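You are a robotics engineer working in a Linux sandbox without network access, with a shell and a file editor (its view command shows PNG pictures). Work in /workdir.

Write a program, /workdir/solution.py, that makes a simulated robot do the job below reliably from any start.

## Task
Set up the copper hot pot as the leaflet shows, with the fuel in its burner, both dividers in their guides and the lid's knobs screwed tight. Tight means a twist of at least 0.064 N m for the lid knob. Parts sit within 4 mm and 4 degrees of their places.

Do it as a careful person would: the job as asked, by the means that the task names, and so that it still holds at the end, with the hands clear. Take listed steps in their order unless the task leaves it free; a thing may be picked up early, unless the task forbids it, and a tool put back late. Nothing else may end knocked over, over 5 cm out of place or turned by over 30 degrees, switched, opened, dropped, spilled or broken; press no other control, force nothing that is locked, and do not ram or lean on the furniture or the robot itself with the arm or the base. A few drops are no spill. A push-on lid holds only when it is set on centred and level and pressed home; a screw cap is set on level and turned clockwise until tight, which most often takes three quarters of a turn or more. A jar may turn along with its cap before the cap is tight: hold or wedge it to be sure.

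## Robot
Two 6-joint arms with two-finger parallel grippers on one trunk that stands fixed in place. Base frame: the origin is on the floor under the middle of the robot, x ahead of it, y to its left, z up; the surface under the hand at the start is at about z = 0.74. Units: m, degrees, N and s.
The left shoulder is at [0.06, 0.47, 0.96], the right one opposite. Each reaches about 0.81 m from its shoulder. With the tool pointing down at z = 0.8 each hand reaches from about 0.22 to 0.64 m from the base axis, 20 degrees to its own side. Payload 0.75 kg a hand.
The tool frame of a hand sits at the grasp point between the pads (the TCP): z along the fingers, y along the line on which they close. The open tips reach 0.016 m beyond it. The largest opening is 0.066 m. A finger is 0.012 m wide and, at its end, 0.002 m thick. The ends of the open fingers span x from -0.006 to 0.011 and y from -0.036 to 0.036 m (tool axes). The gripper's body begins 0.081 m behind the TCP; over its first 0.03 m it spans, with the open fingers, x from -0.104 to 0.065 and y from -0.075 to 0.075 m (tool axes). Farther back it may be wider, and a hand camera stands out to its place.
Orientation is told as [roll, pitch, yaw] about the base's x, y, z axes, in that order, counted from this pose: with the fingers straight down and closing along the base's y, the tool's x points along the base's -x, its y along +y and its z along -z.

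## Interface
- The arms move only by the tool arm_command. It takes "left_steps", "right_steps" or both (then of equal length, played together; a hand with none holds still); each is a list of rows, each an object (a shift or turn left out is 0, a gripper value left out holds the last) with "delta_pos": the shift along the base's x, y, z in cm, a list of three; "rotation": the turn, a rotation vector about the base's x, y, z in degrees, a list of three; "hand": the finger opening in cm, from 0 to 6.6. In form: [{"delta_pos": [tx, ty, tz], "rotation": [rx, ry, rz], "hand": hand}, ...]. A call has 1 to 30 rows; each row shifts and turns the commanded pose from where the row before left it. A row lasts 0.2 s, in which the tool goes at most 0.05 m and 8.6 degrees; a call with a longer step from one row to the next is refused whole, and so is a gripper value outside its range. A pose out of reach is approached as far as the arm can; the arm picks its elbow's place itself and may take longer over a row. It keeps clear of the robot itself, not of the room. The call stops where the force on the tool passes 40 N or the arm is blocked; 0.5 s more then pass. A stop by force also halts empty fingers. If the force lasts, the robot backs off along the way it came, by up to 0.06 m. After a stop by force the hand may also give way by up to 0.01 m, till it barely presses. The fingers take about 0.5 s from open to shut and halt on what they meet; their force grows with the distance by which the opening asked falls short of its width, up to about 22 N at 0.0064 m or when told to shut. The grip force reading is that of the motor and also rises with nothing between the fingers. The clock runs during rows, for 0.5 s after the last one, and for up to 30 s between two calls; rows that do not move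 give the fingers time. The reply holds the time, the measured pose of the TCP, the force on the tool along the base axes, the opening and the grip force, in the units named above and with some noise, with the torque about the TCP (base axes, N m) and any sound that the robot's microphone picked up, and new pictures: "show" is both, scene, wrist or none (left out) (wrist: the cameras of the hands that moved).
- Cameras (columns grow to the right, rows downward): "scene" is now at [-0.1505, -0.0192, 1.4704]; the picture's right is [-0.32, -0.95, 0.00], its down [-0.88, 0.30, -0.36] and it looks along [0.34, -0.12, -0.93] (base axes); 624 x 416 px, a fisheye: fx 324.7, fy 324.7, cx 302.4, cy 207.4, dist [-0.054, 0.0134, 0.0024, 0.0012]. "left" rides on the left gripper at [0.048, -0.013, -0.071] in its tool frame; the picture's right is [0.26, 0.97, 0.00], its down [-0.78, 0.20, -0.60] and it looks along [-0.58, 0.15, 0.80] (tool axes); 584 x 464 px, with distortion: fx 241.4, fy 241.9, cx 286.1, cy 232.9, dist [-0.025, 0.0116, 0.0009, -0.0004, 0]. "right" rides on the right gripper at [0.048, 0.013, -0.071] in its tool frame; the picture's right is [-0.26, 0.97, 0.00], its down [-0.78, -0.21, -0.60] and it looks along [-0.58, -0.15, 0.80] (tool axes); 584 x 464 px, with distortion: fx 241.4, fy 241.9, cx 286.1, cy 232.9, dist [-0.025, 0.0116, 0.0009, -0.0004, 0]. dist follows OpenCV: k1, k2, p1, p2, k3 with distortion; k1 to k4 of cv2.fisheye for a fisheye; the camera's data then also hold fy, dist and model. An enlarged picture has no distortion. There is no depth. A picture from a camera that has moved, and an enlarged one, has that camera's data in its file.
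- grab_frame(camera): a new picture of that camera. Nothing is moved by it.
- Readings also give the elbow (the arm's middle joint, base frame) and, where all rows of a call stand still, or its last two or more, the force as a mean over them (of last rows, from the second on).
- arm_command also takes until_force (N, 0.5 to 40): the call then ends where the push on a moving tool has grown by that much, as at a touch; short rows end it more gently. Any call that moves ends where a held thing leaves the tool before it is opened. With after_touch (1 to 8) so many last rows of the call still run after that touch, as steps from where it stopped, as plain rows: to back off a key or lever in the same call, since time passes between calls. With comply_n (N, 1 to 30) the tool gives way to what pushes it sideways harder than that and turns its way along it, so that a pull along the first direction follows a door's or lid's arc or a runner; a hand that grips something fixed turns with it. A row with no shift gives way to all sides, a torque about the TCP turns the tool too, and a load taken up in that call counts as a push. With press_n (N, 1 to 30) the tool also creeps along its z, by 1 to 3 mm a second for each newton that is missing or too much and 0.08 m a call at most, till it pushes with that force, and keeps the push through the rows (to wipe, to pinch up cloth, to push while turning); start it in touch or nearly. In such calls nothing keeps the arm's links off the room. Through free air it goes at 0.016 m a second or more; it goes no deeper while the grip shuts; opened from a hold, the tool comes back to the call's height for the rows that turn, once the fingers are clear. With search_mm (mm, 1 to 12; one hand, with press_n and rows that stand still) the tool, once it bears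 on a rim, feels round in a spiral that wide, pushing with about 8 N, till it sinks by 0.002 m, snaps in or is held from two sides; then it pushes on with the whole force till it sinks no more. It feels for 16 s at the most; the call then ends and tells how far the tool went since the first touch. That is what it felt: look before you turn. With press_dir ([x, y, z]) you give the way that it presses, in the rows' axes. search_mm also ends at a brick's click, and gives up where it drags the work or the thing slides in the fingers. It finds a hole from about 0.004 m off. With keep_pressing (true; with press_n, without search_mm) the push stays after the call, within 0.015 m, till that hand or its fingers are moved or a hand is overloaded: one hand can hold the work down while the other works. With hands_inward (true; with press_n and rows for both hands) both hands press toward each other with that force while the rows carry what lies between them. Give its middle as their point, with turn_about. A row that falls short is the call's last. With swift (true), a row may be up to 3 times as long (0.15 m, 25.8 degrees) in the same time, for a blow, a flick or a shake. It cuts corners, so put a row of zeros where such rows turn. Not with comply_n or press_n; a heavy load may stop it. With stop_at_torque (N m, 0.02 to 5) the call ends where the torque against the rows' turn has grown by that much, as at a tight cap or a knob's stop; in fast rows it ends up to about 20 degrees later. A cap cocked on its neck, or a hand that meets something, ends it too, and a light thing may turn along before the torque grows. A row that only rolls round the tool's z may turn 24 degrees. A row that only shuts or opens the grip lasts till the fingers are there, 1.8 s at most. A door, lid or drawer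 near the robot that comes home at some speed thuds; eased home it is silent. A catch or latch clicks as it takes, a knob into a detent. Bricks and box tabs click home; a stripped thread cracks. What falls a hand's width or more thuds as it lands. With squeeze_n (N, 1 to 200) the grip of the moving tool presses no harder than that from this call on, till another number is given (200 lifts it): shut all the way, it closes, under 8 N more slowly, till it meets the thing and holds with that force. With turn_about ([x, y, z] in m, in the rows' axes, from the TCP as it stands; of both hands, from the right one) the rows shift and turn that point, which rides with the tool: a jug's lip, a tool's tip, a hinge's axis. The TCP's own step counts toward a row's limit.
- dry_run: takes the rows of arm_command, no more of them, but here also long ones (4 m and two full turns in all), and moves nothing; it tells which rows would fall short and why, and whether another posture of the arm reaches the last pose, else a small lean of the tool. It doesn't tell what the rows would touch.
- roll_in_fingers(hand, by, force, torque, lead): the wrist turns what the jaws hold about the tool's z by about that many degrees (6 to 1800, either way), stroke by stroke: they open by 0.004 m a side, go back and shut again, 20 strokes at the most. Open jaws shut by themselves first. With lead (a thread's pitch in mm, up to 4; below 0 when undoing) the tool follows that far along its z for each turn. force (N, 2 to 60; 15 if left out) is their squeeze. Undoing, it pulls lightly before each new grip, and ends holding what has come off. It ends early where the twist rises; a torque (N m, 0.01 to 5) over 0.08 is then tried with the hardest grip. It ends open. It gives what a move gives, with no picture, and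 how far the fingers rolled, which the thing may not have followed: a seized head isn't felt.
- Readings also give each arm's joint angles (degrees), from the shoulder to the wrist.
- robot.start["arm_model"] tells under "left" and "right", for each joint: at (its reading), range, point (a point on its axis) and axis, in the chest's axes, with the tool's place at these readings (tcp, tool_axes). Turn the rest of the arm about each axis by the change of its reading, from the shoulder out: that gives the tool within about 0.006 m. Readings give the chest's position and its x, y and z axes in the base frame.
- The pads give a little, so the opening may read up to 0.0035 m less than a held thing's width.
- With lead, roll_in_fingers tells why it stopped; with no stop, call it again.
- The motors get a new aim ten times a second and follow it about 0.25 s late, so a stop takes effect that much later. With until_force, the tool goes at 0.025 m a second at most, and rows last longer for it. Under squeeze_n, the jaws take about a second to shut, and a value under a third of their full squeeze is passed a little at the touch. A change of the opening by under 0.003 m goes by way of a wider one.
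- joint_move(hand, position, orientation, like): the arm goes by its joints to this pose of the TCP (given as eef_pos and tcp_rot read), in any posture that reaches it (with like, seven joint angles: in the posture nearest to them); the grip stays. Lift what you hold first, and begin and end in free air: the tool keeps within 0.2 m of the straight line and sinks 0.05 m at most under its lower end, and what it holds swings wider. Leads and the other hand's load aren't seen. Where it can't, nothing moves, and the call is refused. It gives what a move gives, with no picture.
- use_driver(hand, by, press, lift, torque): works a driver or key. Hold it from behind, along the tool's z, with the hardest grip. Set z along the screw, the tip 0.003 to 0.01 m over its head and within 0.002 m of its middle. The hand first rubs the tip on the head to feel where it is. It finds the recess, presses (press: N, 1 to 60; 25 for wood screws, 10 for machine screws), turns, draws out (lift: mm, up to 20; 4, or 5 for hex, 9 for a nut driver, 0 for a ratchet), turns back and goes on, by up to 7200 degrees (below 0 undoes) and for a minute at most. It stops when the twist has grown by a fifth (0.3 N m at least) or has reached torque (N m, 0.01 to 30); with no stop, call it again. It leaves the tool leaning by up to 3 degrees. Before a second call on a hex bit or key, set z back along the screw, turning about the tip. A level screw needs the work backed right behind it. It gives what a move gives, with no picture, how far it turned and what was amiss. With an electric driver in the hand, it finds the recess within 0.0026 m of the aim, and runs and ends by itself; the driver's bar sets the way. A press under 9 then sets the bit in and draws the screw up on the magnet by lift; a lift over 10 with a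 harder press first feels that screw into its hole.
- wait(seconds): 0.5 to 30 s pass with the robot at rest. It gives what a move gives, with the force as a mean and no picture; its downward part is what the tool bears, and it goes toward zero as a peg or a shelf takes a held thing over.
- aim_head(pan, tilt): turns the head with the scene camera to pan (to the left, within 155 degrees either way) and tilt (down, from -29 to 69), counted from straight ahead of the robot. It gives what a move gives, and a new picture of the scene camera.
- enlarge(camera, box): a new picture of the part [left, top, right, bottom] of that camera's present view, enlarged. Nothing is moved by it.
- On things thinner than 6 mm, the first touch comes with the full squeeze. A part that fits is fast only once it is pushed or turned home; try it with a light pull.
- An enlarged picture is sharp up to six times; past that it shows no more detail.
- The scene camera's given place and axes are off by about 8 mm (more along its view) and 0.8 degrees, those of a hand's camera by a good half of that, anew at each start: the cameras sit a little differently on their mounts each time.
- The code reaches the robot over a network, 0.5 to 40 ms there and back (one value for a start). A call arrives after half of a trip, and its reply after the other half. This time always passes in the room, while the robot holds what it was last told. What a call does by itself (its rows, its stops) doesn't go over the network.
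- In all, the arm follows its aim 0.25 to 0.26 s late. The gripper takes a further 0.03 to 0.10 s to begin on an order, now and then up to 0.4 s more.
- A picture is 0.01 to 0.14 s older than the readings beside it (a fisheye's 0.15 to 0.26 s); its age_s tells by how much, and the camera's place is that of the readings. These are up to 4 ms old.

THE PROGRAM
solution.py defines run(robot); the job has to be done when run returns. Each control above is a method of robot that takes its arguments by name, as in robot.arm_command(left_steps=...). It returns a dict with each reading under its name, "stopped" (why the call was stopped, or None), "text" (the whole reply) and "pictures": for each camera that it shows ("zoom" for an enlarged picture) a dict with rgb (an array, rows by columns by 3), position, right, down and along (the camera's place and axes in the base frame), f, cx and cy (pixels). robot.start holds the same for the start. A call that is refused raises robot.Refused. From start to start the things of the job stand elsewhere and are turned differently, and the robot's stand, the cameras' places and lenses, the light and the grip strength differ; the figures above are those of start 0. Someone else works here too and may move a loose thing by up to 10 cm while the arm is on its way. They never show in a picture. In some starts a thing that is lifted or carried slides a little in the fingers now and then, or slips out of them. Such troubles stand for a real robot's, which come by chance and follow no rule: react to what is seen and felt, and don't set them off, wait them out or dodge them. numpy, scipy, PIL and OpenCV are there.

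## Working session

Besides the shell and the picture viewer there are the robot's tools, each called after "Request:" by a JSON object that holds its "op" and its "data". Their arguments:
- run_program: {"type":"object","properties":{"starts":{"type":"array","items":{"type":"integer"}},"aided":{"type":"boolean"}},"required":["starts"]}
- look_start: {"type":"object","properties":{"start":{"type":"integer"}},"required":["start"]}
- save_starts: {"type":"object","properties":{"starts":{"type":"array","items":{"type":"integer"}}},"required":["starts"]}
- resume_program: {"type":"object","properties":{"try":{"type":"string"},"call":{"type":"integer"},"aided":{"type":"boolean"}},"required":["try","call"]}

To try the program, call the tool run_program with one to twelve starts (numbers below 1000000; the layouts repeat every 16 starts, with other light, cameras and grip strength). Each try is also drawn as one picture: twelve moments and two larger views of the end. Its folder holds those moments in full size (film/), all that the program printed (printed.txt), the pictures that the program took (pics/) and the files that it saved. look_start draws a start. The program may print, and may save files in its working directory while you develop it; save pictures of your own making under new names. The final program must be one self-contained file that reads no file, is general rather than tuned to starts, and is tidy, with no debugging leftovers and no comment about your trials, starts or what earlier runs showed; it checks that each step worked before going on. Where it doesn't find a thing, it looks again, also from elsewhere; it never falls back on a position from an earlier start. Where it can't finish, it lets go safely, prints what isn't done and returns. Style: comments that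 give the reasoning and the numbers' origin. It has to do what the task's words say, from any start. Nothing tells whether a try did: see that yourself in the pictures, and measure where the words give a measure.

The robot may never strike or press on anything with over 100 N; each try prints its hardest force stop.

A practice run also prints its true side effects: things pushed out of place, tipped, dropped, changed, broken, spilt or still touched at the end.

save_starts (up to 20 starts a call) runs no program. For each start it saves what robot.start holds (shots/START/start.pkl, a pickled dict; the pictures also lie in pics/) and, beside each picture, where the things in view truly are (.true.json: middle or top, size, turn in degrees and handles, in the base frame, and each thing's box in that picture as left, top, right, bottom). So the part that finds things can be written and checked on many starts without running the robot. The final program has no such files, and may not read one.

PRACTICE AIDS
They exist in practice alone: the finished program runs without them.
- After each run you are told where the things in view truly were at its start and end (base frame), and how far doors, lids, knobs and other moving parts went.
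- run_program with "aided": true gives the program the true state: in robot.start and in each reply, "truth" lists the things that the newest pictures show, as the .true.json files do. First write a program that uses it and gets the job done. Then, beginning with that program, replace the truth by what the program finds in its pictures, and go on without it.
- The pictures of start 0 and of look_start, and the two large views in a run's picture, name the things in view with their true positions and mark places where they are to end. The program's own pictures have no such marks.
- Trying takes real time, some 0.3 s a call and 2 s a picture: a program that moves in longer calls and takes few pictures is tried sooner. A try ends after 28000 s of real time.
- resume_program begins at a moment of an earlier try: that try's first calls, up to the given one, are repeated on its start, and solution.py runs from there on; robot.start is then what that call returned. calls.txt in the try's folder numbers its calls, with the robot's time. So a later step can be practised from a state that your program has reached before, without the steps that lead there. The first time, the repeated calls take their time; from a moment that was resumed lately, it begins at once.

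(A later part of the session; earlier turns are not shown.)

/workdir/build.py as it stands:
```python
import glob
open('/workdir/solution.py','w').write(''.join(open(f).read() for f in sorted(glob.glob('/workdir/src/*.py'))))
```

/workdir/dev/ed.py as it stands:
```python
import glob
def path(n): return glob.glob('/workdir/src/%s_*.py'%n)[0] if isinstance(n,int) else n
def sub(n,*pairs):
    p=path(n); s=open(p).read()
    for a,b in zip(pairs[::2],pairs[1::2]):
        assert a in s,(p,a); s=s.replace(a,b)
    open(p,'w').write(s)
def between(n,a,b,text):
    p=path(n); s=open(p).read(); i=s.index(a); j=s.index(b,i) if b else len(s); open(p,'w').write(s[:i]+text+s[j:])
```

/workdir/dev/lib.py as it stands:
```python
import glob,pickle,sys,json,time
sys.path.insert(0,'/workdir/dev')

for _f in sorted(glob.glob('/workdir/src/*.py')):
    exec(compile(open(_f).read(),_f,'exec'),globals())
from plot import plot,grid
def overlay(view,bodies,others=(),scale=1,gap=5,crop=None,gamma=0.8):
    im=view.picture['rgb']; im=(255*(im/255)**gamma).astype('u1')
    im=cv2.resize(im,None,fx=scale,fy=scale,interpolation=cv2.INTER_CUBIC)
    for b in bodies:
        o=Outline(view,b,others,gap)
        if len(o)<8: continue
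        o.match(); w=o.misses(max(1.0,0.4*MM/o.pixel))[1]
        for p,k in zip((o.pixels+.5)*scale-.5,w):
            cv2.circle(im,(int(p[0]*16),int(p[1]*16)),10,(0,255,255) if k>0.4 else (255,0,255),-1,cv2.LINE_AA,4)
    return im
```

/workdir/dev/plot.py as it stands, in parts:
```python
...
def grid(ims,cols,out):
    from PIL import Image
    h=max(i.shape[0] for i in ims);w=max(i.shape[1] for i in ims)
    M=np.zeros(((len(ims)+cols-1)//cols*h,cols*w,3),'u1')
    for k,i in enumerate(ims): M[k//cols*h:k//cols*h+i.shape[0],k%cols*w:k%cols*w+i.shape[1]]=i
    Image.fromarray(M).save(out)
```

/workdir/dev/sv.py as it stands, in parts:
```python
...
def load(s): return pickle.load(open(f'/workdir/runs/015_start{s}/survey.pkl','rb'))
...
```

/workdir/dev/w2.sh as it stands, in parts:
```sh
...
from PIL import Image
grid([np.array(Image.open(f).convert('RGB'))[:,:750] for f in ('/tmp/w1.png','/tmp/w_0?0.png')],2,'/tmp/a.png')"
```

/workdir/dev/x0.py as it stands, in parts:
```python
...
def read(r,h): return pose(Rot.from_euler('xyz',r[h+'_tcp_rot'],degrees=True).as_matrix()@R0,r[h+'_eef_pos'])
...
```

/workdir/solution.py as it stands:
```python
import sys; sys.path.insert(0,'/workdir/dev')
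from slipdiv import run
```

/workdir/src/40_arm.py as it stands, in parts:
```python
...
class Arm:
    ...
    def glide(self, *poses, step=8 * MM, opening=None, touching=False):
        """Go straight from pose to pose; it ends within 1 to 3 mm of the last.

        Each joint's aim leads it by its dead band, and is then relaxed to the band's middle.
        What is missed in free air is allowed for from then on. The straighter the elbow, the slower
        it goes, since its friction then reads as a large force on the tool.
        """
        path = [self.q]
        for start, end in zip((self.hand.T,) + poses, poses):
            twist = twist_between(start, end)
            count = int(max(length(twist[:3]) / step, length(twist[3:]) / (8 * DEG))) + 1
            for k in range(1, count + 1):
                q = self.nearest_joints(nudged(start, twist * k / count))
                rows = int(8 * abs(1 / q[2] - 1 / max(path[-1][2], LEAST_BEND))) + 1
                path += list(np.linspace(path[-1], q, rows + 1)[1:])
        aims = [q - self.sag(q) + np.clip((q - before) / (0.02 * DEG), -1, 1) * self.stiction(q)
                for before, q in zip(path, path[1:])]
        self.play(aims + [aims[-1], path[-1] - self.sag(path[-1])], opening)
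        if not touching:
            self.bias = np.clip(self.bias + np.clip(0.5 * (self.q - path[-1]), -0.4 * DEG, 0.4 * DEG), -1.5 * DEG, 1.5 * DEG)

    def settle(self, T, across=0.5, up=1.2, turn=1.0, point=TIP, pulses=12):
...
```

```bash
cd /workdir/dev; cat > x_b.py <<'EOF'
from ed import *
sub(40,'''            self.bias = np.clip(self.bias + np.clip(0.5 * (self.q - path[-1]), -0.4 * DEG, 0.4 * DEG), -1.5 * DEG, 1.5 * DEG)
''','''            lesson = np.clip(0.5 * (self.q - path[-1]), -0.4 * DEG, 0.4 * DEG)
            self.bias = np.clip(self.bias + lesson, -1.5 * DEG, 1.5 * DEG)
''')
EOF
python x_b.py; cd ..; python build.py; awk 'length>120' solution.py | wc -l; python -m pyflakes solution.py 2>&1 | head -3; python -c "
import ast,re
s=open('solution.py').read(); t=ast.parse(s)
names=[n.name for n in ast.walk(t) if isinstance(n,(ast.FunctionDef,ast.ClassDef))]+re.findall(r'^([A-Z_]+) =',s,re.M)
print([n for n in names if len(re.findall(r'\b'+n+r'\b',s))<2]); print(len(s.split('\n')))"; head -12 solution.py; cp -r src /tmp/src_run032; cd dev; timeout 300 python t_flow.py 0 2 2>&1 | tail -3 | cut -c1-200
```

```text
0
python3.13: No module named pyflakes
['__len__']
2534
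"""Sets up the copper hot pot as its leaflet shows.

The head's camera makes a map of the table by fitting the parts' outlines to its pictures. The arms
are soft and their readings are off by millimetres and degrees, so before each grasp and each
insertion the hand's camera measures where the hand and its load truly are on that map. The base is
pulled to where both arms reach, and the parts go on it in the leaflet's order. Each is looked at once
it has been let go; whatever has slipped, fallen or been moved is searched for and taken up again.
"""
import collections
import contextlib
import functools
import itertools
    picture = self.robot.enlarge(camera="scene", box=box)["pictures"]["zoom"]
              ^^^^^^^^^^^^^^^^^^
AttributeError: 'Fake' object has no attribute 'enlarge'
```

```bash
cd /workdir/dev; grep -ln "class Fake" *.py; for f in $(grep -l "class Fake" *.py); do sed -i '0,/^class Fake/s//Table.tiles=lambda s:[]\nclass Fake/' $f; done; timeout 400 python t_flow.py 0 2 2>&1 | tail -3 | cut -c1-200
```

```text
layouts.py
t_survey.py
0 [] 414 l:base (l -80/5 69) r:cup (r 100/5 70) r:tablet (r 100/5 70) r:ring (r 100/5 70) l:stand (l -80/5 69) l:pot (l -80/25 69) l:divider (l -60/5 70) l:divider (l 0/5 70) r:lid (r 100/25 70) r:kno
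1 [] 435 l:cup (l -60/5 70) l:base (l -80/5 69) l:base (l -80/5 69) l:cup (l -80/5 70) r:tablet (r 100/5 70) r:ring (r 100/5 70) l:stand (l -80/5 69) l:pot (l -80/25 69) l:divider (l -60/5 70) l:divid
```

Request:
{"op": "run_program", "data": {"starts": [400,401,402,403,404,405,406,407,408,409,410,411]}}

```text
start 400: the program ran to its end; ended at 1346 s after 846 calls; force stops 0; side effects: none; picture: runs/032_start400/film.png
truly, at the start (base frame, m): hot pot base middle [0.374, 0.026, 0.747], turned -11.0 degrees; burner cup middle [0.306, -0.128, 0.759], turned -90.0 degrees; fuel tablet middle [0.292, -0.196, 0.755], turned -70.0 degrees; flame ring middle [0.378, -0.147, 0.756], turned -2.0 degrees; pot stand middle [0.316, 0.381, 0.778], turned -1.0 degrees; copper pot middle [0.493, 0.29, 0.804], turned -90.0 degrees; broth divider middle [0.292, 0.211, 0.765], turned -90.0 degrees; broth divider middle [0.348, 0.211, 0.765], turned -90.0 degrees; copper lid middle [0.494, -0.295, 0.76], turned -90.0 degrees; chimney pipe middle [0.316, -0.282, 0.77], turned -90.0 degrees; chimney cap middle [0.33, -0.477, 0.754], turned 174.0 degrees; lid knob middle [0.536, -0.008, 0.753], turned -102.0 degrees; lid knob middle [0.633, -0.305, 0.753], turned 144.0 degrees; burner tray middle [0.426, -0.24, 0.746], turned -90.0 degrees; pot tray middle [0.421, 0.291, 0.748], turned -90.0 degrees; hot pot leaflet middle [0.721, 0.031, 0.873], turned -94.0 degrees
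truly, at the end (base frame, m): hot pot base middle [0.319, 0.053, 0.747], turned -12.0 degrees; pot stand middle [0.318, 0.052, 0.779], turned -26.0 degrees; copper pot middle [0.319, 0.052, 0.864], turned -103.0 degrees; copper lid middle [0.319, 0.051, 0.873], turned -103.0 degrees; chimney pipe middle [0.32, 0.052, 0.937], turned 15.0 degrees; chimney cap middle [0.321, 0.053, 0.969], turned 138.0 degrees; lid knob middle [0.263, 0.063, 0.888], turned 37.0 degrees; lid knob middle [0.374, 0.038, 0.888], turned -124.0 degrees; pot tray middle [0.421, 0.291, 0.748], turned -90.0 degrees; burner tray middle [0.426, -0.24, 0.746], turned -90.0 degrees
The hot pot is set up.

start 401: the program ran to its end; ended at 1362 s after 869 calls; force stops 0; side effects: none; picture: runs/032_start401/film.png
truly, at the start (base frame, m): hot pot base middle [0.484, 0.093, 0.747], turned 174.0 degrees; burner cup middle [0.301, 0.078, 0.754], turned 52.0 degrees; fuel tablet middle [0.375, -0.152, 0.755], turned -88.0 degrees; flame ring middle [0.417, -0.064, 0.756], turned 4.0 degrees; pot stand middle [0.367, 0.452, 0.778], turned -90.0 degrees; copper pot middle [0.534, 0.388, 0.804], turned -90.0 degrees; broth divider middle [0.335, 0.307, 0.765], turned -90.0 degrees; broth divider middle [0.391, 0.308, 0.765], turned -90.0 degrees; copper lid middle [0.537, -0.231, 0.76], turned -88.0 degrees; chimney pipe middle [0.359, -0.423, 0.765], turned 52.0 degrees; chimney cap middle [0.378, -0.225, 0.759], turned 180.0 degrees; lid knob middle [0.426, -0.145, 0.758], turned -171.0 degrees; lid knob middle [0.314, -0.148, 0.758], turned 33.0 degrees; burner tray middle [0.467, -0.178, 0.746], turned -88.0 degrees
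truly, at the end (base frame, m): hot pot base middle [0.346, 0.061, 0.747], turned 174.0 degrees; pot stand middle [0.345, 0.061, 0.779], turned 152.0 degrees; copper pot middle [0.346, 0.06, 0.864], turned -102.0 degrees; copper lid middle [0.345, 0.059, 0.873], turned -103.0 degrees; chimney pipe middle [0.346, 0.06, 0.937], turned -165.0 degrees; chimney cap middle [0.347, 0.06, 0.969], turned -86.0 degrees; lid knob middle [0.401, 0.046, 0.888], turned -107.0 degrees; lid knob middle [0.29, 0.072, 0.888], turned 36.0 degrees; pot tray middle [0.462, 0.388, 0.748], turned -90.0 degrees; burner tray middle [0.467, -0.178, 0.746], turned -88.0 degrees
The hot pot is set up.

start 402: the program ran to its end; ended at 1280 s after 808 calls; force stops 0; side effects: none; picture: runs/032_start402/film.png
truly, at the start (base frame, m): hot pot base middle [0.426, 0.068, 0.747], turned -89.0 degrees; burner cup middle [0.556, 0.057, 0.754], turned -108.0 degrees; fuel tablet middle [0.372, -0.162, 0.755], turned 127.0 degrees; flame ring middle [0.438, -0.08, 0.756], turned -176.0 degrees; pot stand middle [0.313, 0.413, 0.778], turned -94.0 degrees; copper pot middle [0.478, 0.419, 0.804], turned -91.0 degrees; broth divider middle [0.27, 0.268, 0.765], turned -90.0 degrees; broth divider middle [0.326, 0.268, 0.765], turned -90.0 degrees; copper lid middle [0.494, -0.245, 0.76], turned -90.0 degrees; chimney pipe middle [0.471, -0.431, 0.765], turned -15.0 degrees; chimney cap middle [0.338, -0.249, 0.759], turned 47.0 degrees; lid knob middle [0.28, 0.151, 0.753], turned -33.0 degrees; lid knob middle [0.472, -0.359, 0.753], turned -52.0 degrees; burner tray middle [0.426, -0.19, 0.746], turned -90.0 degrees; pot tray middle [0.398, 0.348, 0.748], turned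 -90.0 degrees; hot pot leaflet middle [0.721, 0.139, 0.873], turned -88.0 degrees
truly, at the end (base frame, m): hot pot base middle [0.339, 0.073, 0.747], turned -87.0 degrees; pot stand middle [0.34, 0.074, 0.779], turned -103.0 degrees; copper pot middle [0.34, 0.073, 0.864], turned -100.0 degrees; copper lid middle [0.34, 0.072, 0.873], turned 78.0 degrees; chimney pipe middle [0.34, 0.074, 0.937], turned -31.0 degrees; chimney cap middle [0.341, 0.074, 0.969], turned -20.0 degrees; lid knob middle [0.284, 0.083, 0.888], turned 4.0 degrees; lid knob middle [0.396, 0.06, 0.888], turned 129.0 degrees; pot tray middle [0.398, 0.348, 0.748], turned -90.0 degrees; burner tray middle [0.426, -0.19, 0.746], turned -90.0 degrees
The hot pot is set up.

start 403: the program ran to its end; ended at 1247 s after 753 calls; force stops 0; side effects: none; picture: runs/032_start403/film.png
truly, at the start (base frame, m): hot pot base middle [0.344, 0.02, 0.747], turned 7.0 degrees; burner cup middle [0.292, -0.128, 0.759], turned 18.0 degrees; fuel tablet middle [0.303, -0.363, 0.755], turned -177.0 degrees; flame ring middle [0.544, -0.14, 0.756], turned -36.0 degrees; pot stand middle [0.311, 0.377, 0.778], turned 157.0 degrees; copper pot middle [0.479, 0.333, 0.804], turned -94.0 degrees; broth divider middle [0.274, 0.268, 0.765], turned -94.0 degrees; broth divider middle [0.329, 0.264, 0.765], turned -94.0 degrees; copper lid middle [0.494, -0.295, 0.76], turned -90.0 degrees; chimney pipe middle [0.488, 0.005, 0.765], turned -51.0 degrees; chimney cap middle [0.309, -0.455, 0.754], turned -63.0 degrees; lid knob middle [0.283, -0.199, 0.758], turned 73.0 degrees; lid knob middle [0.715, -0.228, 0.753], turned -36.0 degrees; burner tray middle [0.426, -0.24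, 0.746], turned -90.0 degrees; pot tray middle [0.407, 0.338, 0.748], turned -94.0 degrees; hot pot leaflet middle [0.729, 0.074, 0.873], turned -85.0 degrees
truly, at the end (base frame, m): hot pot base middle [0.324, 0.05, 0.747], turned 6.0 degrees; pot stand middle [0.326, 0.05, 0.779], turned -158.0 degrees; copper pot middle [0.326, 0.049, 0.864], turned -105.0 degrees; copper lid middle [0.327, 0.048, 0.873], turned -106.0 degrees; chimney pipe middle [0.326, 0.048, 0.937], turned -34.0 degrees; chimney cap middle [0.326, 0.047, 0.969], turned -115.0 degrees; lid knob middle [0.272, 0.064, 0.888], turned 118.0 degrees; lid knob middle [0.382, 0.033, 0.888], turned 78.0 degrees; pot tray middle [0.407, 0.338, 0.748], turned -94.0 degrees; burner tray middle [0.426, -0.24, 0.746], turned -90.0 degrees
The hot pot is set up.

start 404: the program ran to its end; ended at 1526 s after 979 calls; force stops 0; side effects: none; picture: runs/032_start404/film.png
truly, at the start (base frame, m): hot pot base middle [0.461, 0.069, 0.747], turned -89.0 degrees; burner cup middle [0.312, 0.013, 0.754], turned 21.0 degrees; fuel tablet middle [0.344, 0.122, 0.75], turned -180.0 degrees; flame ring middle [0.444, -0.085, 0.756], turned -90.0 degrees; pot stand middle [0.381, 0.425, 0.778], turned -90.0 degrees; copper pot middle [0.548, 0.36, 0.804], turned -90.0 degrees; broth divider middle [0.348, 0.28, 0.765], turned -90.0 degrees; broth divider middle [0.404, 0.28, 0.765], turned -90.0 degrees; copper lid middle [0.544, -0.245, 0.76], turned -90.0 degrees; chimney pipe middle [0.366, -0.232, 0.77], turned -90.0 degrees; chimney cap middle [0.562, -0.4, 0.754], turned 63.0 degrees; lid knob middle [0.481, -0.427, 0.753], turned 55.0 degrees; lid knob middle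 [0.582, 0.04, 0.753], turned -49.0 degrees; pot tray middle [0.476, 0.36, 0.748], turned -90.0 degrees; burner tray middle [0.476, -0.19, 0.746], turned -90.0 degrees; hot pot leaflet middle [0.772, 0.085, 0.873], turned -94.0 degrees
truly, at the end (base frame, m): hot pot base middle [0.336, 0.062, 0.747], turned -89.0 degrees; pot stand middle [0.336, 0.061, 0.779], turned 100.0 degrees; copper pot middle [0.336, 0.06, 0.864], turned -99.0 degrees; copper lid middle [0.336, 0.059, 0.873], turned -101.0 degrees; chimney pipe middle [0.337, 0.061, 0.937], turned -133.0 degrees; chimney cap middle [0.336, 0.061, 0.969], turned 68.0 degrees; lid knob middle [0.28, 0.07, 0.888], turned 179.0 degrees; lid knob middle [0.392, 0.048, 0.888], turned 30.0 degrees; pot tray middle [0.476, 0.36, 0.748], turned -90.0 degrees; burner tray middle [0.476, -0.19, 0.746], turned -90.0 degrees
Trouble: the burner cup has slipped out of the fingers.
The hot pot is set up.

start 405: the program ran to its end; ended at 1300 s after 832 calls; force stops 0; side effects: none; picture: runs/032_start405/film.png
truly, at the start (base frame, m): hot pot base middle [0.48, 0.106, 0.747], turned -77.0 degrees; burner cup middle [0.318, 0.044, 0.754], turned -22.0 degrees; fuel tablet middle [0.526, -0.1, 0.755], turned 140.0 degrees; flame ring middle [0.386, -0.089, 0.756], turned 88.0 degrees; pot stand middle [0.353, 0.487, 0.778], turned 136.0 degrees; copper pot middle [0.527, 0.391, 0.804], turned -94.0 degrees; broth divider middle [0.321, 0.326, 0.765], turned -94.0 degrees; broth divider middle [0.377, 0.322, 0.765], turned -94.0 degrees; copper lid middle [0.544, -0.245, 0.76], turned -90.0 degrees; chimney pipe middle [0.366, -0.232, 0.77], turned -90.0 degrees; chimney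 cap middle [0.425, -0.426, 0.754], turned -57.0 degrees; lid knob middle [0.588, -0.133, 0.758], turned -163.0 degrees; lid knob middle [0.431, -0.201, 0.758], turned -63.0 degrees; burner tray middle [0.476, -0.19, 0.746], turned -90.0 degrees; pot tray middle [0.455, 0.397, 0.748], turned -94.0 degrees; hot pot leaflet middle [0.779, 0.052, 0.873], turned -96.0 degrees
truly, at the end (base frame, m): hot pot base middle [0.343, 0.067, 0.747], turned -80.0 degrees; pot stand middle [0.344, 0.066, 0.779], turned -171.0 degrees; copper pot middle [0.344, 0.065, 0.864], turned -103.0 degrees; copper lid middle [0.344, 0.064, 0.873], turned -104.0 degrees; chimney pipe middle [0.344, 0.065, 0.937], turned -145.0 degrees; chimney cap middle [0.344, 0.065, 0.969], turned -82.0 degrees; lid knob middle [0.289, 0.078, 0.888], turned -40.0 degrees; lid knob middle [0.399, 0.05, 0.888], turned 57.0 degrees; pot tray middle [0.455, 0.397, 0.748], turned -94.0 degrees; burner tray middle [0.476, -0.19, 0.746], turned -90.0 degrees
The hot pot is set up.

start 406: the program ran to its end; ended at 1524 s after 929 calls; force stops 0; side effects: none; picture: runs/032_start406/film.png
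truly, at the start (base frame, m): hot pot base middle [0.574, 0.01, 0.747], turned 179.0 degrees; burner cup middle [0.657, -0.145, 0.759], turned -94.0 degrees; fuel tablet middle [0.41, -0.497, 0.75], turned -27.0 degrees; flame ring middle [0.518, -0.163, 0.756], turned -10.0 degrees; pot stand middle [0.394, 0.351, 0.778], turned -81.0 degrees; copper pot middle [0.584, 0.388, 0.805], turned -67.0 degrees; broth divider middle [0.384, 0.203, 0.765], turned -81.0 degrees; broth divider middle [0.44, 0.211, 0.765], turned -81.0 degrees; copper lid middle [0.594, -0.295, 0.76], turned -90.0 degrees; chimney pipe middle [0.43, 0.037, 0.765], turned -38.0 degrees; chimney cap middle [0.395, -0.157, 0.759], turned -163.0 degrees; lid knob middle [0.581, -0.135, 0.758], turned -90.0 degrees; lid knob middle [0.395, -0.335, 0.758], turned 82.0 degrees; burner tray middle [0.526, -0.24, 0.746], turned -90.0 degrees; pot tray middle [0.498, 0.302, 0.748], turned -81.0 degrees
truly, at the end (base frame, m): hot pot base middle [0.36, 0.037, 0.747], turned -176.0 degrees; pot stand middle [0.361, 0.037, 0.779], turned -47.0 degrees; copper pot middle [0.36, 0.036, 0.864], turned -99.0 degrees; copper lid middle [0.36, 0.035, 0.873], turned 80.0 degrees; chimney pipe middle [0.361, 0.036, 0.937], turned -142.0 degrees; chimney cap middle [0.36, 0.037, 0.969], turned 148.0 degrees; lid knob middle [0.304, 0.045, 0.888], turned 35.0 degrees; lid knob middle [0.416, 0.026, 0.888], turned -146.0 degrees; pot tray middle [0.498, 0.302, 0.748], turned -81.0 degrees; burner tray middle [0.526, -0.24, 0.746], turned -90.0 degrees
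Trouble: the fingers do not get round the lid knob.
Trouble: the fingers do not get round the lid knob.
The hot pot is set up.

start 407: the program ran to its end; ended at 1371 s after 877 calls; force stops 0; side effects: none; picture: runs/032_start407/film.png
truly, at the start (base frame, m): hot pot base middle [0.52, 0.091, 0.747], turned -73.0 degrees; burner cup middle [0.342, -0.063, 0.759], turned -27.0 degrees; fuel tablet middle [0.329, -0.187, 0.755], turned 27.0 degrees; flame ring middle [0.431, -0.083, 0.756], turned -90.0 degrees; pot stand middle [0.373, 0.431, 0.778], turned -90.0 degrees; copper pot middle [0.54, 0.368, 0.804], turned -90.0 degrees; broth divider middle [0.341, 0.286, 0.765], turned -90.0 degrees; broth divider middle [0.397, 0.286, 0.765], turned -90.0 degrees; copper lid middle [0.532, -0.242, 0.76], turned -90.0 degrees; chimney pipe middle [0.316, 0.036, 0.765], turned -113.0 degrees; chimney cap middle [0.405, -0.242, 0.759], turned 74.0 degrees; lid knob middle [0.526, -0.115, 0.758], turned 11.0 degrees; lid knob middle [0.613, -0.112, 0.758], turned -176.0 degrees; burner tray middle [0.464, -0.187, 0.746], turned -90.0 degrees; pot tray middle [0.468, 0.367, 0.748], turned -90.0 degrees
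truly, at the end (base frame, m): hot pot base middle [0.34, 0.063, 0.747], turned -68.0 degrees; pot stand middle [0.341, 0.062, 0.779], turned 121.0 degrees; copper pot middle [0.342, 0.062, 0.864], turned -104.0 degrees; copper lid middle [0.342, 0.062, 0.873], turned -104.0 degrees; chimney pipe middle [0.342, 0.063, 0.937], turned -75.0 degrees; chimney cap middle [0.343, 0.063, 0.969], turned 32.0 degrees; lid knob middle [0.397, 0.048, 0.888], turned 27.0 degrees; lid knob middle [0.287, 0.076, 0.888], turned -10.0 degrees; pot tray middle [0.468, 0.367, 0.748], turned -90.0 degrees; burner tray middle [0.464, -0.187, 0.746], turned -90.0 degrees
The hot pot is set up.

start 408: the program ran to its end; ended at 1598 s after 1059 calls; force stops 0; side effects: none; picture: runs/032_start408/film.png
truly, at the start (base frame, m): hot pot base middle [0.524, 0.089, 0.747], turned -93.0 degrees; burner cup middle [0.292, 0.085, 0.754], turned 86.0 degrees; fuel tablet middle [0.373, 0.132, 0.75], turned -51.0 degrees; flame ring middle [0.343, -0.13, 0.756], turned 47.0 degrees; pot stand middle [0.348, 0.467, 0.778], turned 67.0 degrees; copper pot middle [0.528, 0.378, 0.804], turned -88.0 degrees; broth divider middle [0.331, 0.291, 0.765], turned -88.0 degrees; broth divider middle [0.387, 0.293, 0.765], turned -88.0 degrees; copper lid middle [0.544, -0.245, 0.76], turned -90.0 degrees; chimney pipe middle [0.412, -0.239, 0.77], turned -26.0 degrees; chimney cap middle [0.331, -0.371, 0.754], turned 9.0 degrees; lid knob middle [0.527, -0.025, 0.754], turned -111.0 degrees; lid knob middle [0.578, -0.114, 0.758], turned -163.0 degrees; burner tray middle [0.476, -0.19, 0.746], turned -90.0 degrees; pot tray middle [0.456, 0.375, 0.748], turned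 -88.0 degrees
truly, at the end (base frame, m): hot pot base middle [0.334, 0.071, 0.747], turned -90.0 degrees; pot stand middle [0.336, 0.071, 0.779], turned -91.0 degrees; copper pot middle [0.336, 0.071, 0.864], turned -100.0 degrees; copper lid middle [0.337, 0.07, 0.873], turned 79.0 degrees; chimney pipe middle [0.336, 0.07, 0.937], turned -51.0 degrees; chimney cap middle [0.337, 0.07, 0.969], turned 7.0 degrees; lid knob middle [0.281, 0.081, 0.888], turned 24.0 degrees; lid knob middle [0.393, 0.059, 0.888], turned -32.0 degrees; pot tray middle [0.456, 0.375, 0.748], turned -88.0 degrees; burner tray middle [0.476, -0.19, 0.746], turned -90.0 degrees
Trouble: the burner cup has slipped out of the fingers.
Trouble: the pot has slipped out of the fingers.
Trouble: the fingers do not get round the lid knob.
Trouble: the chimney cap has slipped out of the fingers.
The hot pot is set up.

start 409: the program ran to its end; ended at 1374 s after 886 calls; force stops 0; side effects: none; picture: runs/032_start409/film.png
truly, at the start (base frame, m): hot pot base middle [0.494, 0.073, 0.747], turned -86.0 degrees; burner cup middle [0.319, -0.008, 0.754], turned -126.0 degrees; fuel tablet middle [0.356, -0.156, 0.755], turned -90.0 degrees; flame ring middle [0.47, -0.107, 0.756], turned 2.0 degrees; pot stand middle [0.356, 0.441, 0.778], turned -141.0 degrees; copper pot middle [0.536, 0.397, 0.804], turned -92.0 degrees; broth divider middle [0.333, 0.324, 0.765], turned -92.0 degrees; broth divider middle [0.389, 0.322, 0.765], turned -92.0 degrees; copper lid middle [0.544, -0.245, 0.76], turned -90.0 degrees; chimney pipe middle [0.342, -0.243, 0.77], turned -91.0 degrees; chimney cap middle [0.478, -0.457, 0.754], turned 115.0 degrees; lid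 knob middle [0.431, -0.294, 0.758], turned -124.0 degrees; lid knob middle [0.412, -0.062, 0.758], turned 175.0 degrees; burner tray middle [0.476, -0.19, 0.746], turned -90.0 degrees; pot tray middle [0.464, 0.4, 0.748], turned -92.0 degrees; hot pot leaflet middle [0.758, 0.134, 0.873], turned -90.0 degrees
truly, at the end (base frame, m): hot pot base middle [0.342, 0.06, 0.747], turned -88.0 degrees; pot stand middle [0.343, 0.059, 0.779], turned -162.0 degrees; copper pot middle [0.343, 0.059, 0.864], turned -104.0 degrees; copper lid middle [0.343, 0.057, 0.873], turned -104.0 degrees; chimney pipe middle [0.343, 0.059, 0.937], turned 2.0 degrees; chimney cap middle [0.343, 0.059, 0.969], turned -109.0 degrees; lid knob middle [0.398, 0.044, 0.888], turned -79.0 degrees; lid knob middle [0.288, 0.071, 0.888], turned -93.0 degrees; pot tray middle [0.464, 0.4, 0.748], turned -92.0 degrees; burner tray middle [0.476, -0.19, 0.746], turned -90.0 degrees
Trouble: the pot stand has slipped out of the fingers.
The hot pot is set up.

start 410: the program ran to its end; ended at 1252 s after 808 calls; force stops 0; side effects: none; picture: runs/032_start410/film.png
truly, at the start (base frame, m): hot pot base middle [0.425, 0.048, 0.747], turned 94.0 degrees; burner cup middle [0.339, -0.352, 0.759], turned 174.0 degrees; fuel tablet middle [0.295, -0.174, 0.755], turned 12.0 degrees; flame ring middle [0.534, -0.153, 0.756], turned -5.0 degrees; pot stand middle [0.318, 0.41, 0.778], turned 174.0 degrees; copper pot middle [0.482, 0.317, 0.804], turned -92.0 degrees; broth divider middle [0.279, 0.244, 0.765], turned -92.0 degrees; broth divider middle [0.335, 0.242, 0.765], turned -92.0 degrees; copper lid middle [0.494, -0.295, 0.76], turned -90.0 degrees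; chimney pipe middle [0.643, -0.276, 0.765], turned -123.0 degrees; chimney cap middle [0.409, -0.514, 0.754], turned -103.0 degrees; lid knob middle [0.291, 0.066, 0.753], turned 121.0 degrees; lid knob middle [0.553, 0.035, 0.753], turned 82.0 degrees; burner tray middle [0.426, -0.24, 0.746], turned -90.0 degrees; pot tray middle [0.41, 0.32, 0.748], turned -92.0 degrees
truly, at the end (base frame, m): hot pot base middle [0.346, 0.062, 0.747], turned 92.0 degrees; pot stand middle [0.347, 0.061, 0.779], turned 29.0 degrees; copper pot middle [0.348, 0.06, 0.864], turned -101.0 degrees; copper lid middle [0.348, 0.06, 0.873], turned -101.0 degrees; chimney pipe middle [0.348, 0.06, 0.937], turned -115.0 degrees; chimney cap middle [0.349, 0.06, 0.969], turned -132.0 degrees; lid knob middle [0.292, 0.071, 0.888], turned 35.0 degrees; lid knob middle [0.404, 0.049, 0.888], turned 100.0 degrees; pot tray middle [0.41, 0.32, 0.748], turned -92.0 degrees; burner tray middle [0.426, -0.24, 0.746], turned -90.0 degrees
The hot pot is set up.

start 411: the program ran to its end; ended at 1493 s after 977 calls; force stops 0; side effects: none; picture: runs/032_start411/film.png
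truly, at the start (base frame, m): hot pot base middle [0.537, 0.146, 0.747], turned 88.0 degrees; burner cup middle [0.4, 0.198, 0.754], turned -147.0 degrees; fuel tablet middle [0.335, 0.105, 0.75], turned 77.0 degrees; flame ring middle [0.498, -0.048, 0.756], turned 103.0 degrees; pot stand middle [0.421, 0.492, 0.778], turned -92.0 degrees; copper pot middle [0.586, 0.521, 0.805], turned 84.0 degrees; broth divider middle [0.383, 0.348, 0.765], turned -92.0 degrees; broth divider middle [0.439, 0.346, 0.765], turned -92.0 degrees; copper lid middle [0.576, -0.192, 0.76], turned -90.0 degrees; chimney pipe middle [0.4, -0.358, 0.765], turned -171.0 degrees; chimney cap middle [0.624, -0.029, 0.759], turned -39.0 degrees; lid knob middle [0.393, -0.077, 0.758], turned 152.0 degrees; lid knob middle [0.373, -0.017, 0.758], turned -34.0 degrees; burner tray middle [0.509, -0.137, 0.746], turned -90.0 degrees; pot tray middle [0.514, 0.424, 0.748], turned -92.0 degrees
truly, at the end (base frame, m): hot pot base middle [0.368, 0.107, 0.747], turned 92.0 degrees; pot stand middle [0.368, 0.107, 0.779], turned 175.0 degrees; copper pot middle [0.368, 0.106, 0.864], turned 83.0 degrees; copper lid middle [0.368, 0.105, 0.873], turned -99.0 degrees; chimney pipe middle [0.368, 0.107, 0.937], turned 145.0 degrees; chimney cap middle [0.369, 0.107, 0.969], turned -10.0 degrees; lid knob middle [0.424, 0.097, 0.888], turned -172.0 degrees; lid knob middle [0.311, 0.114, 0.888], turned -101.0 degrees; pot tray middle [0.514, 0.424, 0.748], turned -92.0 degrees
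Trouble: the lid cannot be set down as it is held.
The hot pot is set up.
```

```bash
cd /workdir; cp solution.py /tmp/solution_run032.py
ls runs/032_start408/film; ls runs/032_start408/pics | wc -l; ls runs/032_start408/pics | sed -n '30,36p'; grep -h -i "force\|hardest" runs/032_start4*/printed.txt | head
```

```text
00_0s.png
01_99s.png
02_167s.png
03_293s.png
04_462s.png
05_573s.png
06_747s.png
07_870s.png
08_1096s.png
09_1426s.png
10_1432s.png
11_1598s.png
766
014_zoom.png
017_right.json
017_right.png
019_right.json
019_right.png
022_right.json
022_right.png
```

View /workdir/runs/032_start408/film.png

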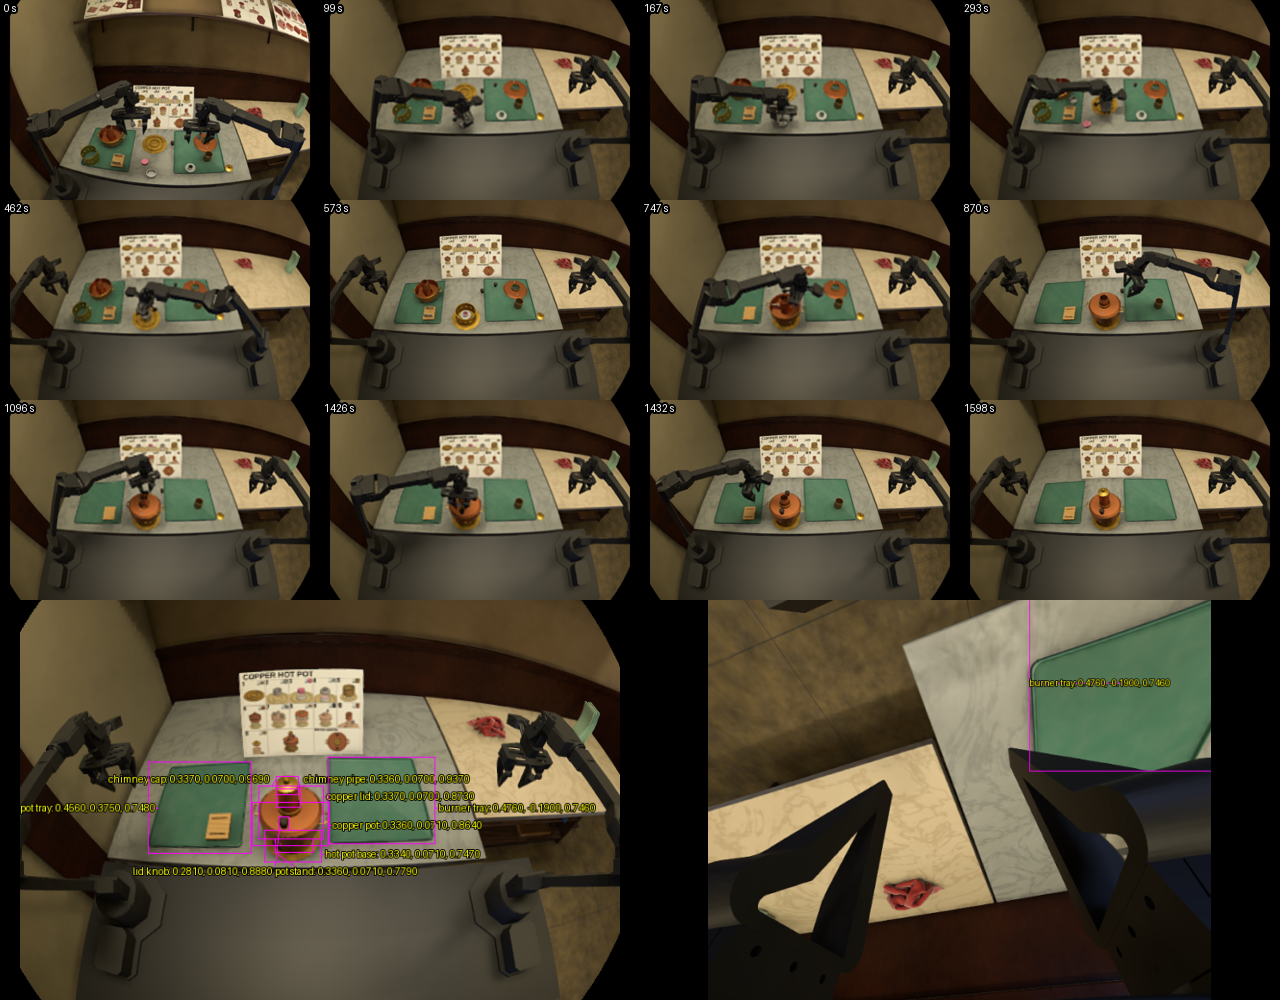

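```bash
cd /workdir/dev; cat > inside.py <<'EOF'
"""inside.py run: head close-ups of fuel, ring+stand and dividers just before they are covered (unaided runs)"""
from lib import *
from PIL import Image
rows=[[],[],[]]
for d in sorted(glob.glob('/workdir/runs/%s_*'%sys.argv[1])):
    fs=sorted(glob.glob(d+'/pics/*.png'),key=lambda f:int(os.path.basename(f).split('_')[0]))
    ch=[a for a,b in zip(fs,fs[1:]) if 'zoom' in a and 'scene' in b]; ims=[np.array(Image.open(f).convert('RGB')) for f in ch]
    def share(im,kind):
        r,g,b=np.log(im[150:-150:4,150:-150:4]+4.).transpose(2,0,1)
        return ((r-g>.25)&(g-b<.12)&(r>4.8)).mean() if kind=='pink' else ((r-g>.45)&(g-b>.3)&(g-b<r-g+.5)).mean()
    i=max(k for k,im in enumerate(ims) if share(im,'pink')>.04)
    j=next(k for k in range(i+2,len(ims)) if share(ims[k],'copper')>.6)
    for row,k,m in zip(rows,(i,j-1,j+2),(170,110,0)):
        im=cv2.resize(ims[k][m:624-m,m:624-m],(250,250),interpolation=cv2.INTER_AREA); cv2.putText(im,d[-3:],(4,18),0,.6,(255,255,255),2); row.append(im)
grid(sum(rows,[]),6,'/tmp/a.png')
EOF
python inside.py 032
```

```text
Traceback (most recent call last):
  File "/workdir/dev/inside.py", line 6, in <module>
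    fs=sorted(glob.glob(d+'/pics/*.png'),key=lambda f:int(os.path.basename(f).split('_')[0]))
  File "/workdir/dev/inside.py", line 6, in <lambda>
    fs=sorted(glob.glob(d+'/pics/*.png'),key=lambda f:int(os.path.basename(f).split('_')[0]))
                                                          ^^
NameError: name 'os' is not defined. Did you forget to import 'os'?
```

View /tmp/a.png

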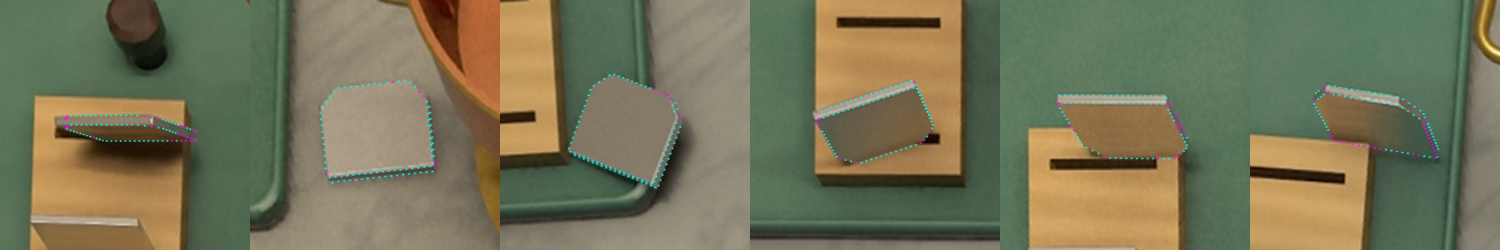

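```bash
cd /workdir/dev; sed -i 's/^from lib import \*/import os\nfrom lib import */' inside.py; python inside.py 032
```

```text
Traceback (most recent call last):
  File "/workdir/dev/inside.py", line 12, in <module>
    i=max(k for k,im in enumerate(ims) if share(im,'pink')>.04)
ValueError: max() iterable argument is empty
```

View /tmp/a.png

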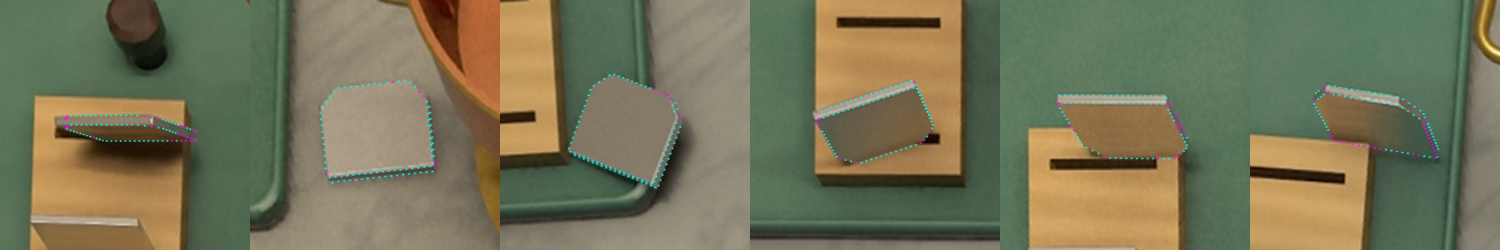

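```bash
cd /workdir; cmp solution.py /tmp/solution_run032.py && echo same; ls runs/032_start400/pics/*.png | sed 's/.*\///; s/.png//' | sort -n | tr '\n' ' ' | sed 's/_zoom/z/g; s/_left/l/g; s/_right/r/g; s/_scene/S/g' | cut -c1-1500; echo; grep -c grab_frame runs/032_start400/calls.txt; grep -n "grab_frame" runs/032_start400/calls.txt | cut -d: -f1 | tr '\n' ' '
```

```text
same
000l 000r 000S 003S 004S 005z 006z 007z 008z 009z 010z 011z 012z 013z 014z 017r 019r 022r 024r 027r 031l 034l 036l 039l 042l 043S 044z 048l 051l 054l 069l 070z 071S 072S 076r 078r 082r 086r 087z 090r 091z 093r 094z 097r 099z 105r 106z 107S 109r 111r 115r 119r 120z 123r 124z 126r 127z 132r 133z 136r 137z 144r 145z 146S 148r 150r 153r 158r 159z 161r 163z 165r 166z 168r 169z 172r 173z 179r 180z 181S 185l 187l 190l 198l 199z 202l 203z 205l 206z 214l 215z 218l 219z 225l 226z 227S 229l 231l 233l 242l 243z 245l 246z 248l 249z 252l 253z 259l 260z 261S 263l 265l 270l 275l 277z 279l 280z 282l 283z 286l 287z 289l 290z 298l 299z 300S 301z 303l 305l 308l 314l 315z 320l 321z 324l 325z 335l 336z 343l 344z 350l 351z 355l 356z 365l 366z 367S 370r 372r 375r 381r 382z 386r 387z 389r 390z 392r 393z 397r 398z 400r 401z 410r 411z 418r 419z 422r 423z 429r 430z 431S 433r 435r 438r 449r 450z 454r 455z 457r 458z 466r 467z 470r 471z 477r 478z 479S 484l 486l 490l 497l 498z 501l 502z 504l 505z 508l 509z 514l 515z 516S 518l 520l 523l 605l 606z 607S 611r 613r 617r 623r 624z 626r 627z 629r 630z 635r 636z 640r 641z 646r 647z 648S 652l 654l 658l 663l 664z 666l 667z 669l 670z 672l 673z 677l 678z 683l 684z 685S 687l 689l 691l 773S 775l 776z 778l 780l 782l 796l 797z 799l 801l 804l 815l 816z 817S 820r 822r 825r 831r 832z 835r 836z 838r 839z 845r 846z 849r 850z 855r 856z 857S 860r 862r 867r 874r 875z 878r 879z 881r 882z 885r 886z 892r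 893z 

20
4 36 59 60 90 125 157 199 231 268 332 394 440 476 564 604 640 726 769 809 
```

```bash
cd /workdir/dev; cat > inside.py <<'EOF'
"""inside.py run: head close-ups of fuel, ring+stand and dividers just before they are covered (unaided runs)"""
import os
from lib import *
from PIL import Image
rows=[[],[],[]]; load=lambda f:np.array(Image.open(f).convert('RGB'))
for d in sorted(glob.glob('/workdir/runs/%s_*'%sys.argv[1])):
    fs=sorted(glob.glob(d+'/pics/*.png'),key=lambda f:int(os.path.basename(f).split('_')[0]))
    ch=[a for a,b in zip(fs,fs[1:]) if 'zoom' in a and 'scene' in b]; ims=[load(f) for f in ch]
    cast=np.median(np.log(load(d+'/pics/004_scene.png')[130:270,130:460]+4.).reshape(-1,3)@[[1,0],[-1,1],[0,-1]],0)
    def share(im,kind,m):
        r,g,b=np.log(im[m:-m:4,m:-m:4]+4.).transpose(2,0,1); w,y=r-g-cast[0],g-b-cast[1]
        return ((w>.2)&(y<-.05)&(r>4.2)).mean() if kind=='pink' else ((w>.35)&(y>.15)&(y<w+.4)).mean()
    i=max(k for k,im in enumerate(ims) if share(im,'pink',260)>.2 and share(im,'copper',150)<.3)
    j=next(k for k in range(i+2,len(ims)) if share(ims[k],'copper',150)>.5)
    print(d[-3:],len(ims),i,j,end=' | ')
    for row,k,m in zip(rows,(i,j-1,j+2),(170,110,0)):
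        im=cv2.resize(ims[k][m:624-m,m:624-m],(250,250),interpolation=cv2.INTER_AREA); cv2.putText(im,d[-3:],(4,18),0,.6,(255,255,255),2); row.append(im)
grid(sum(rows,[]),6,'/tmp/inside.png'); print('saved')
EOF
python inside.py 032
```

```text
400 16 2 5 | 401 18 4 7 | 402 16 2 6 | 403 16 2 5 | 404 20 6 9 | 405 18 4 7 | 406 23 7 10 | 407 19 5 8 | 408 24 7 11 | 409 19 4 8 | 410 16 3 6 | 411 21 6 9 | saved
```

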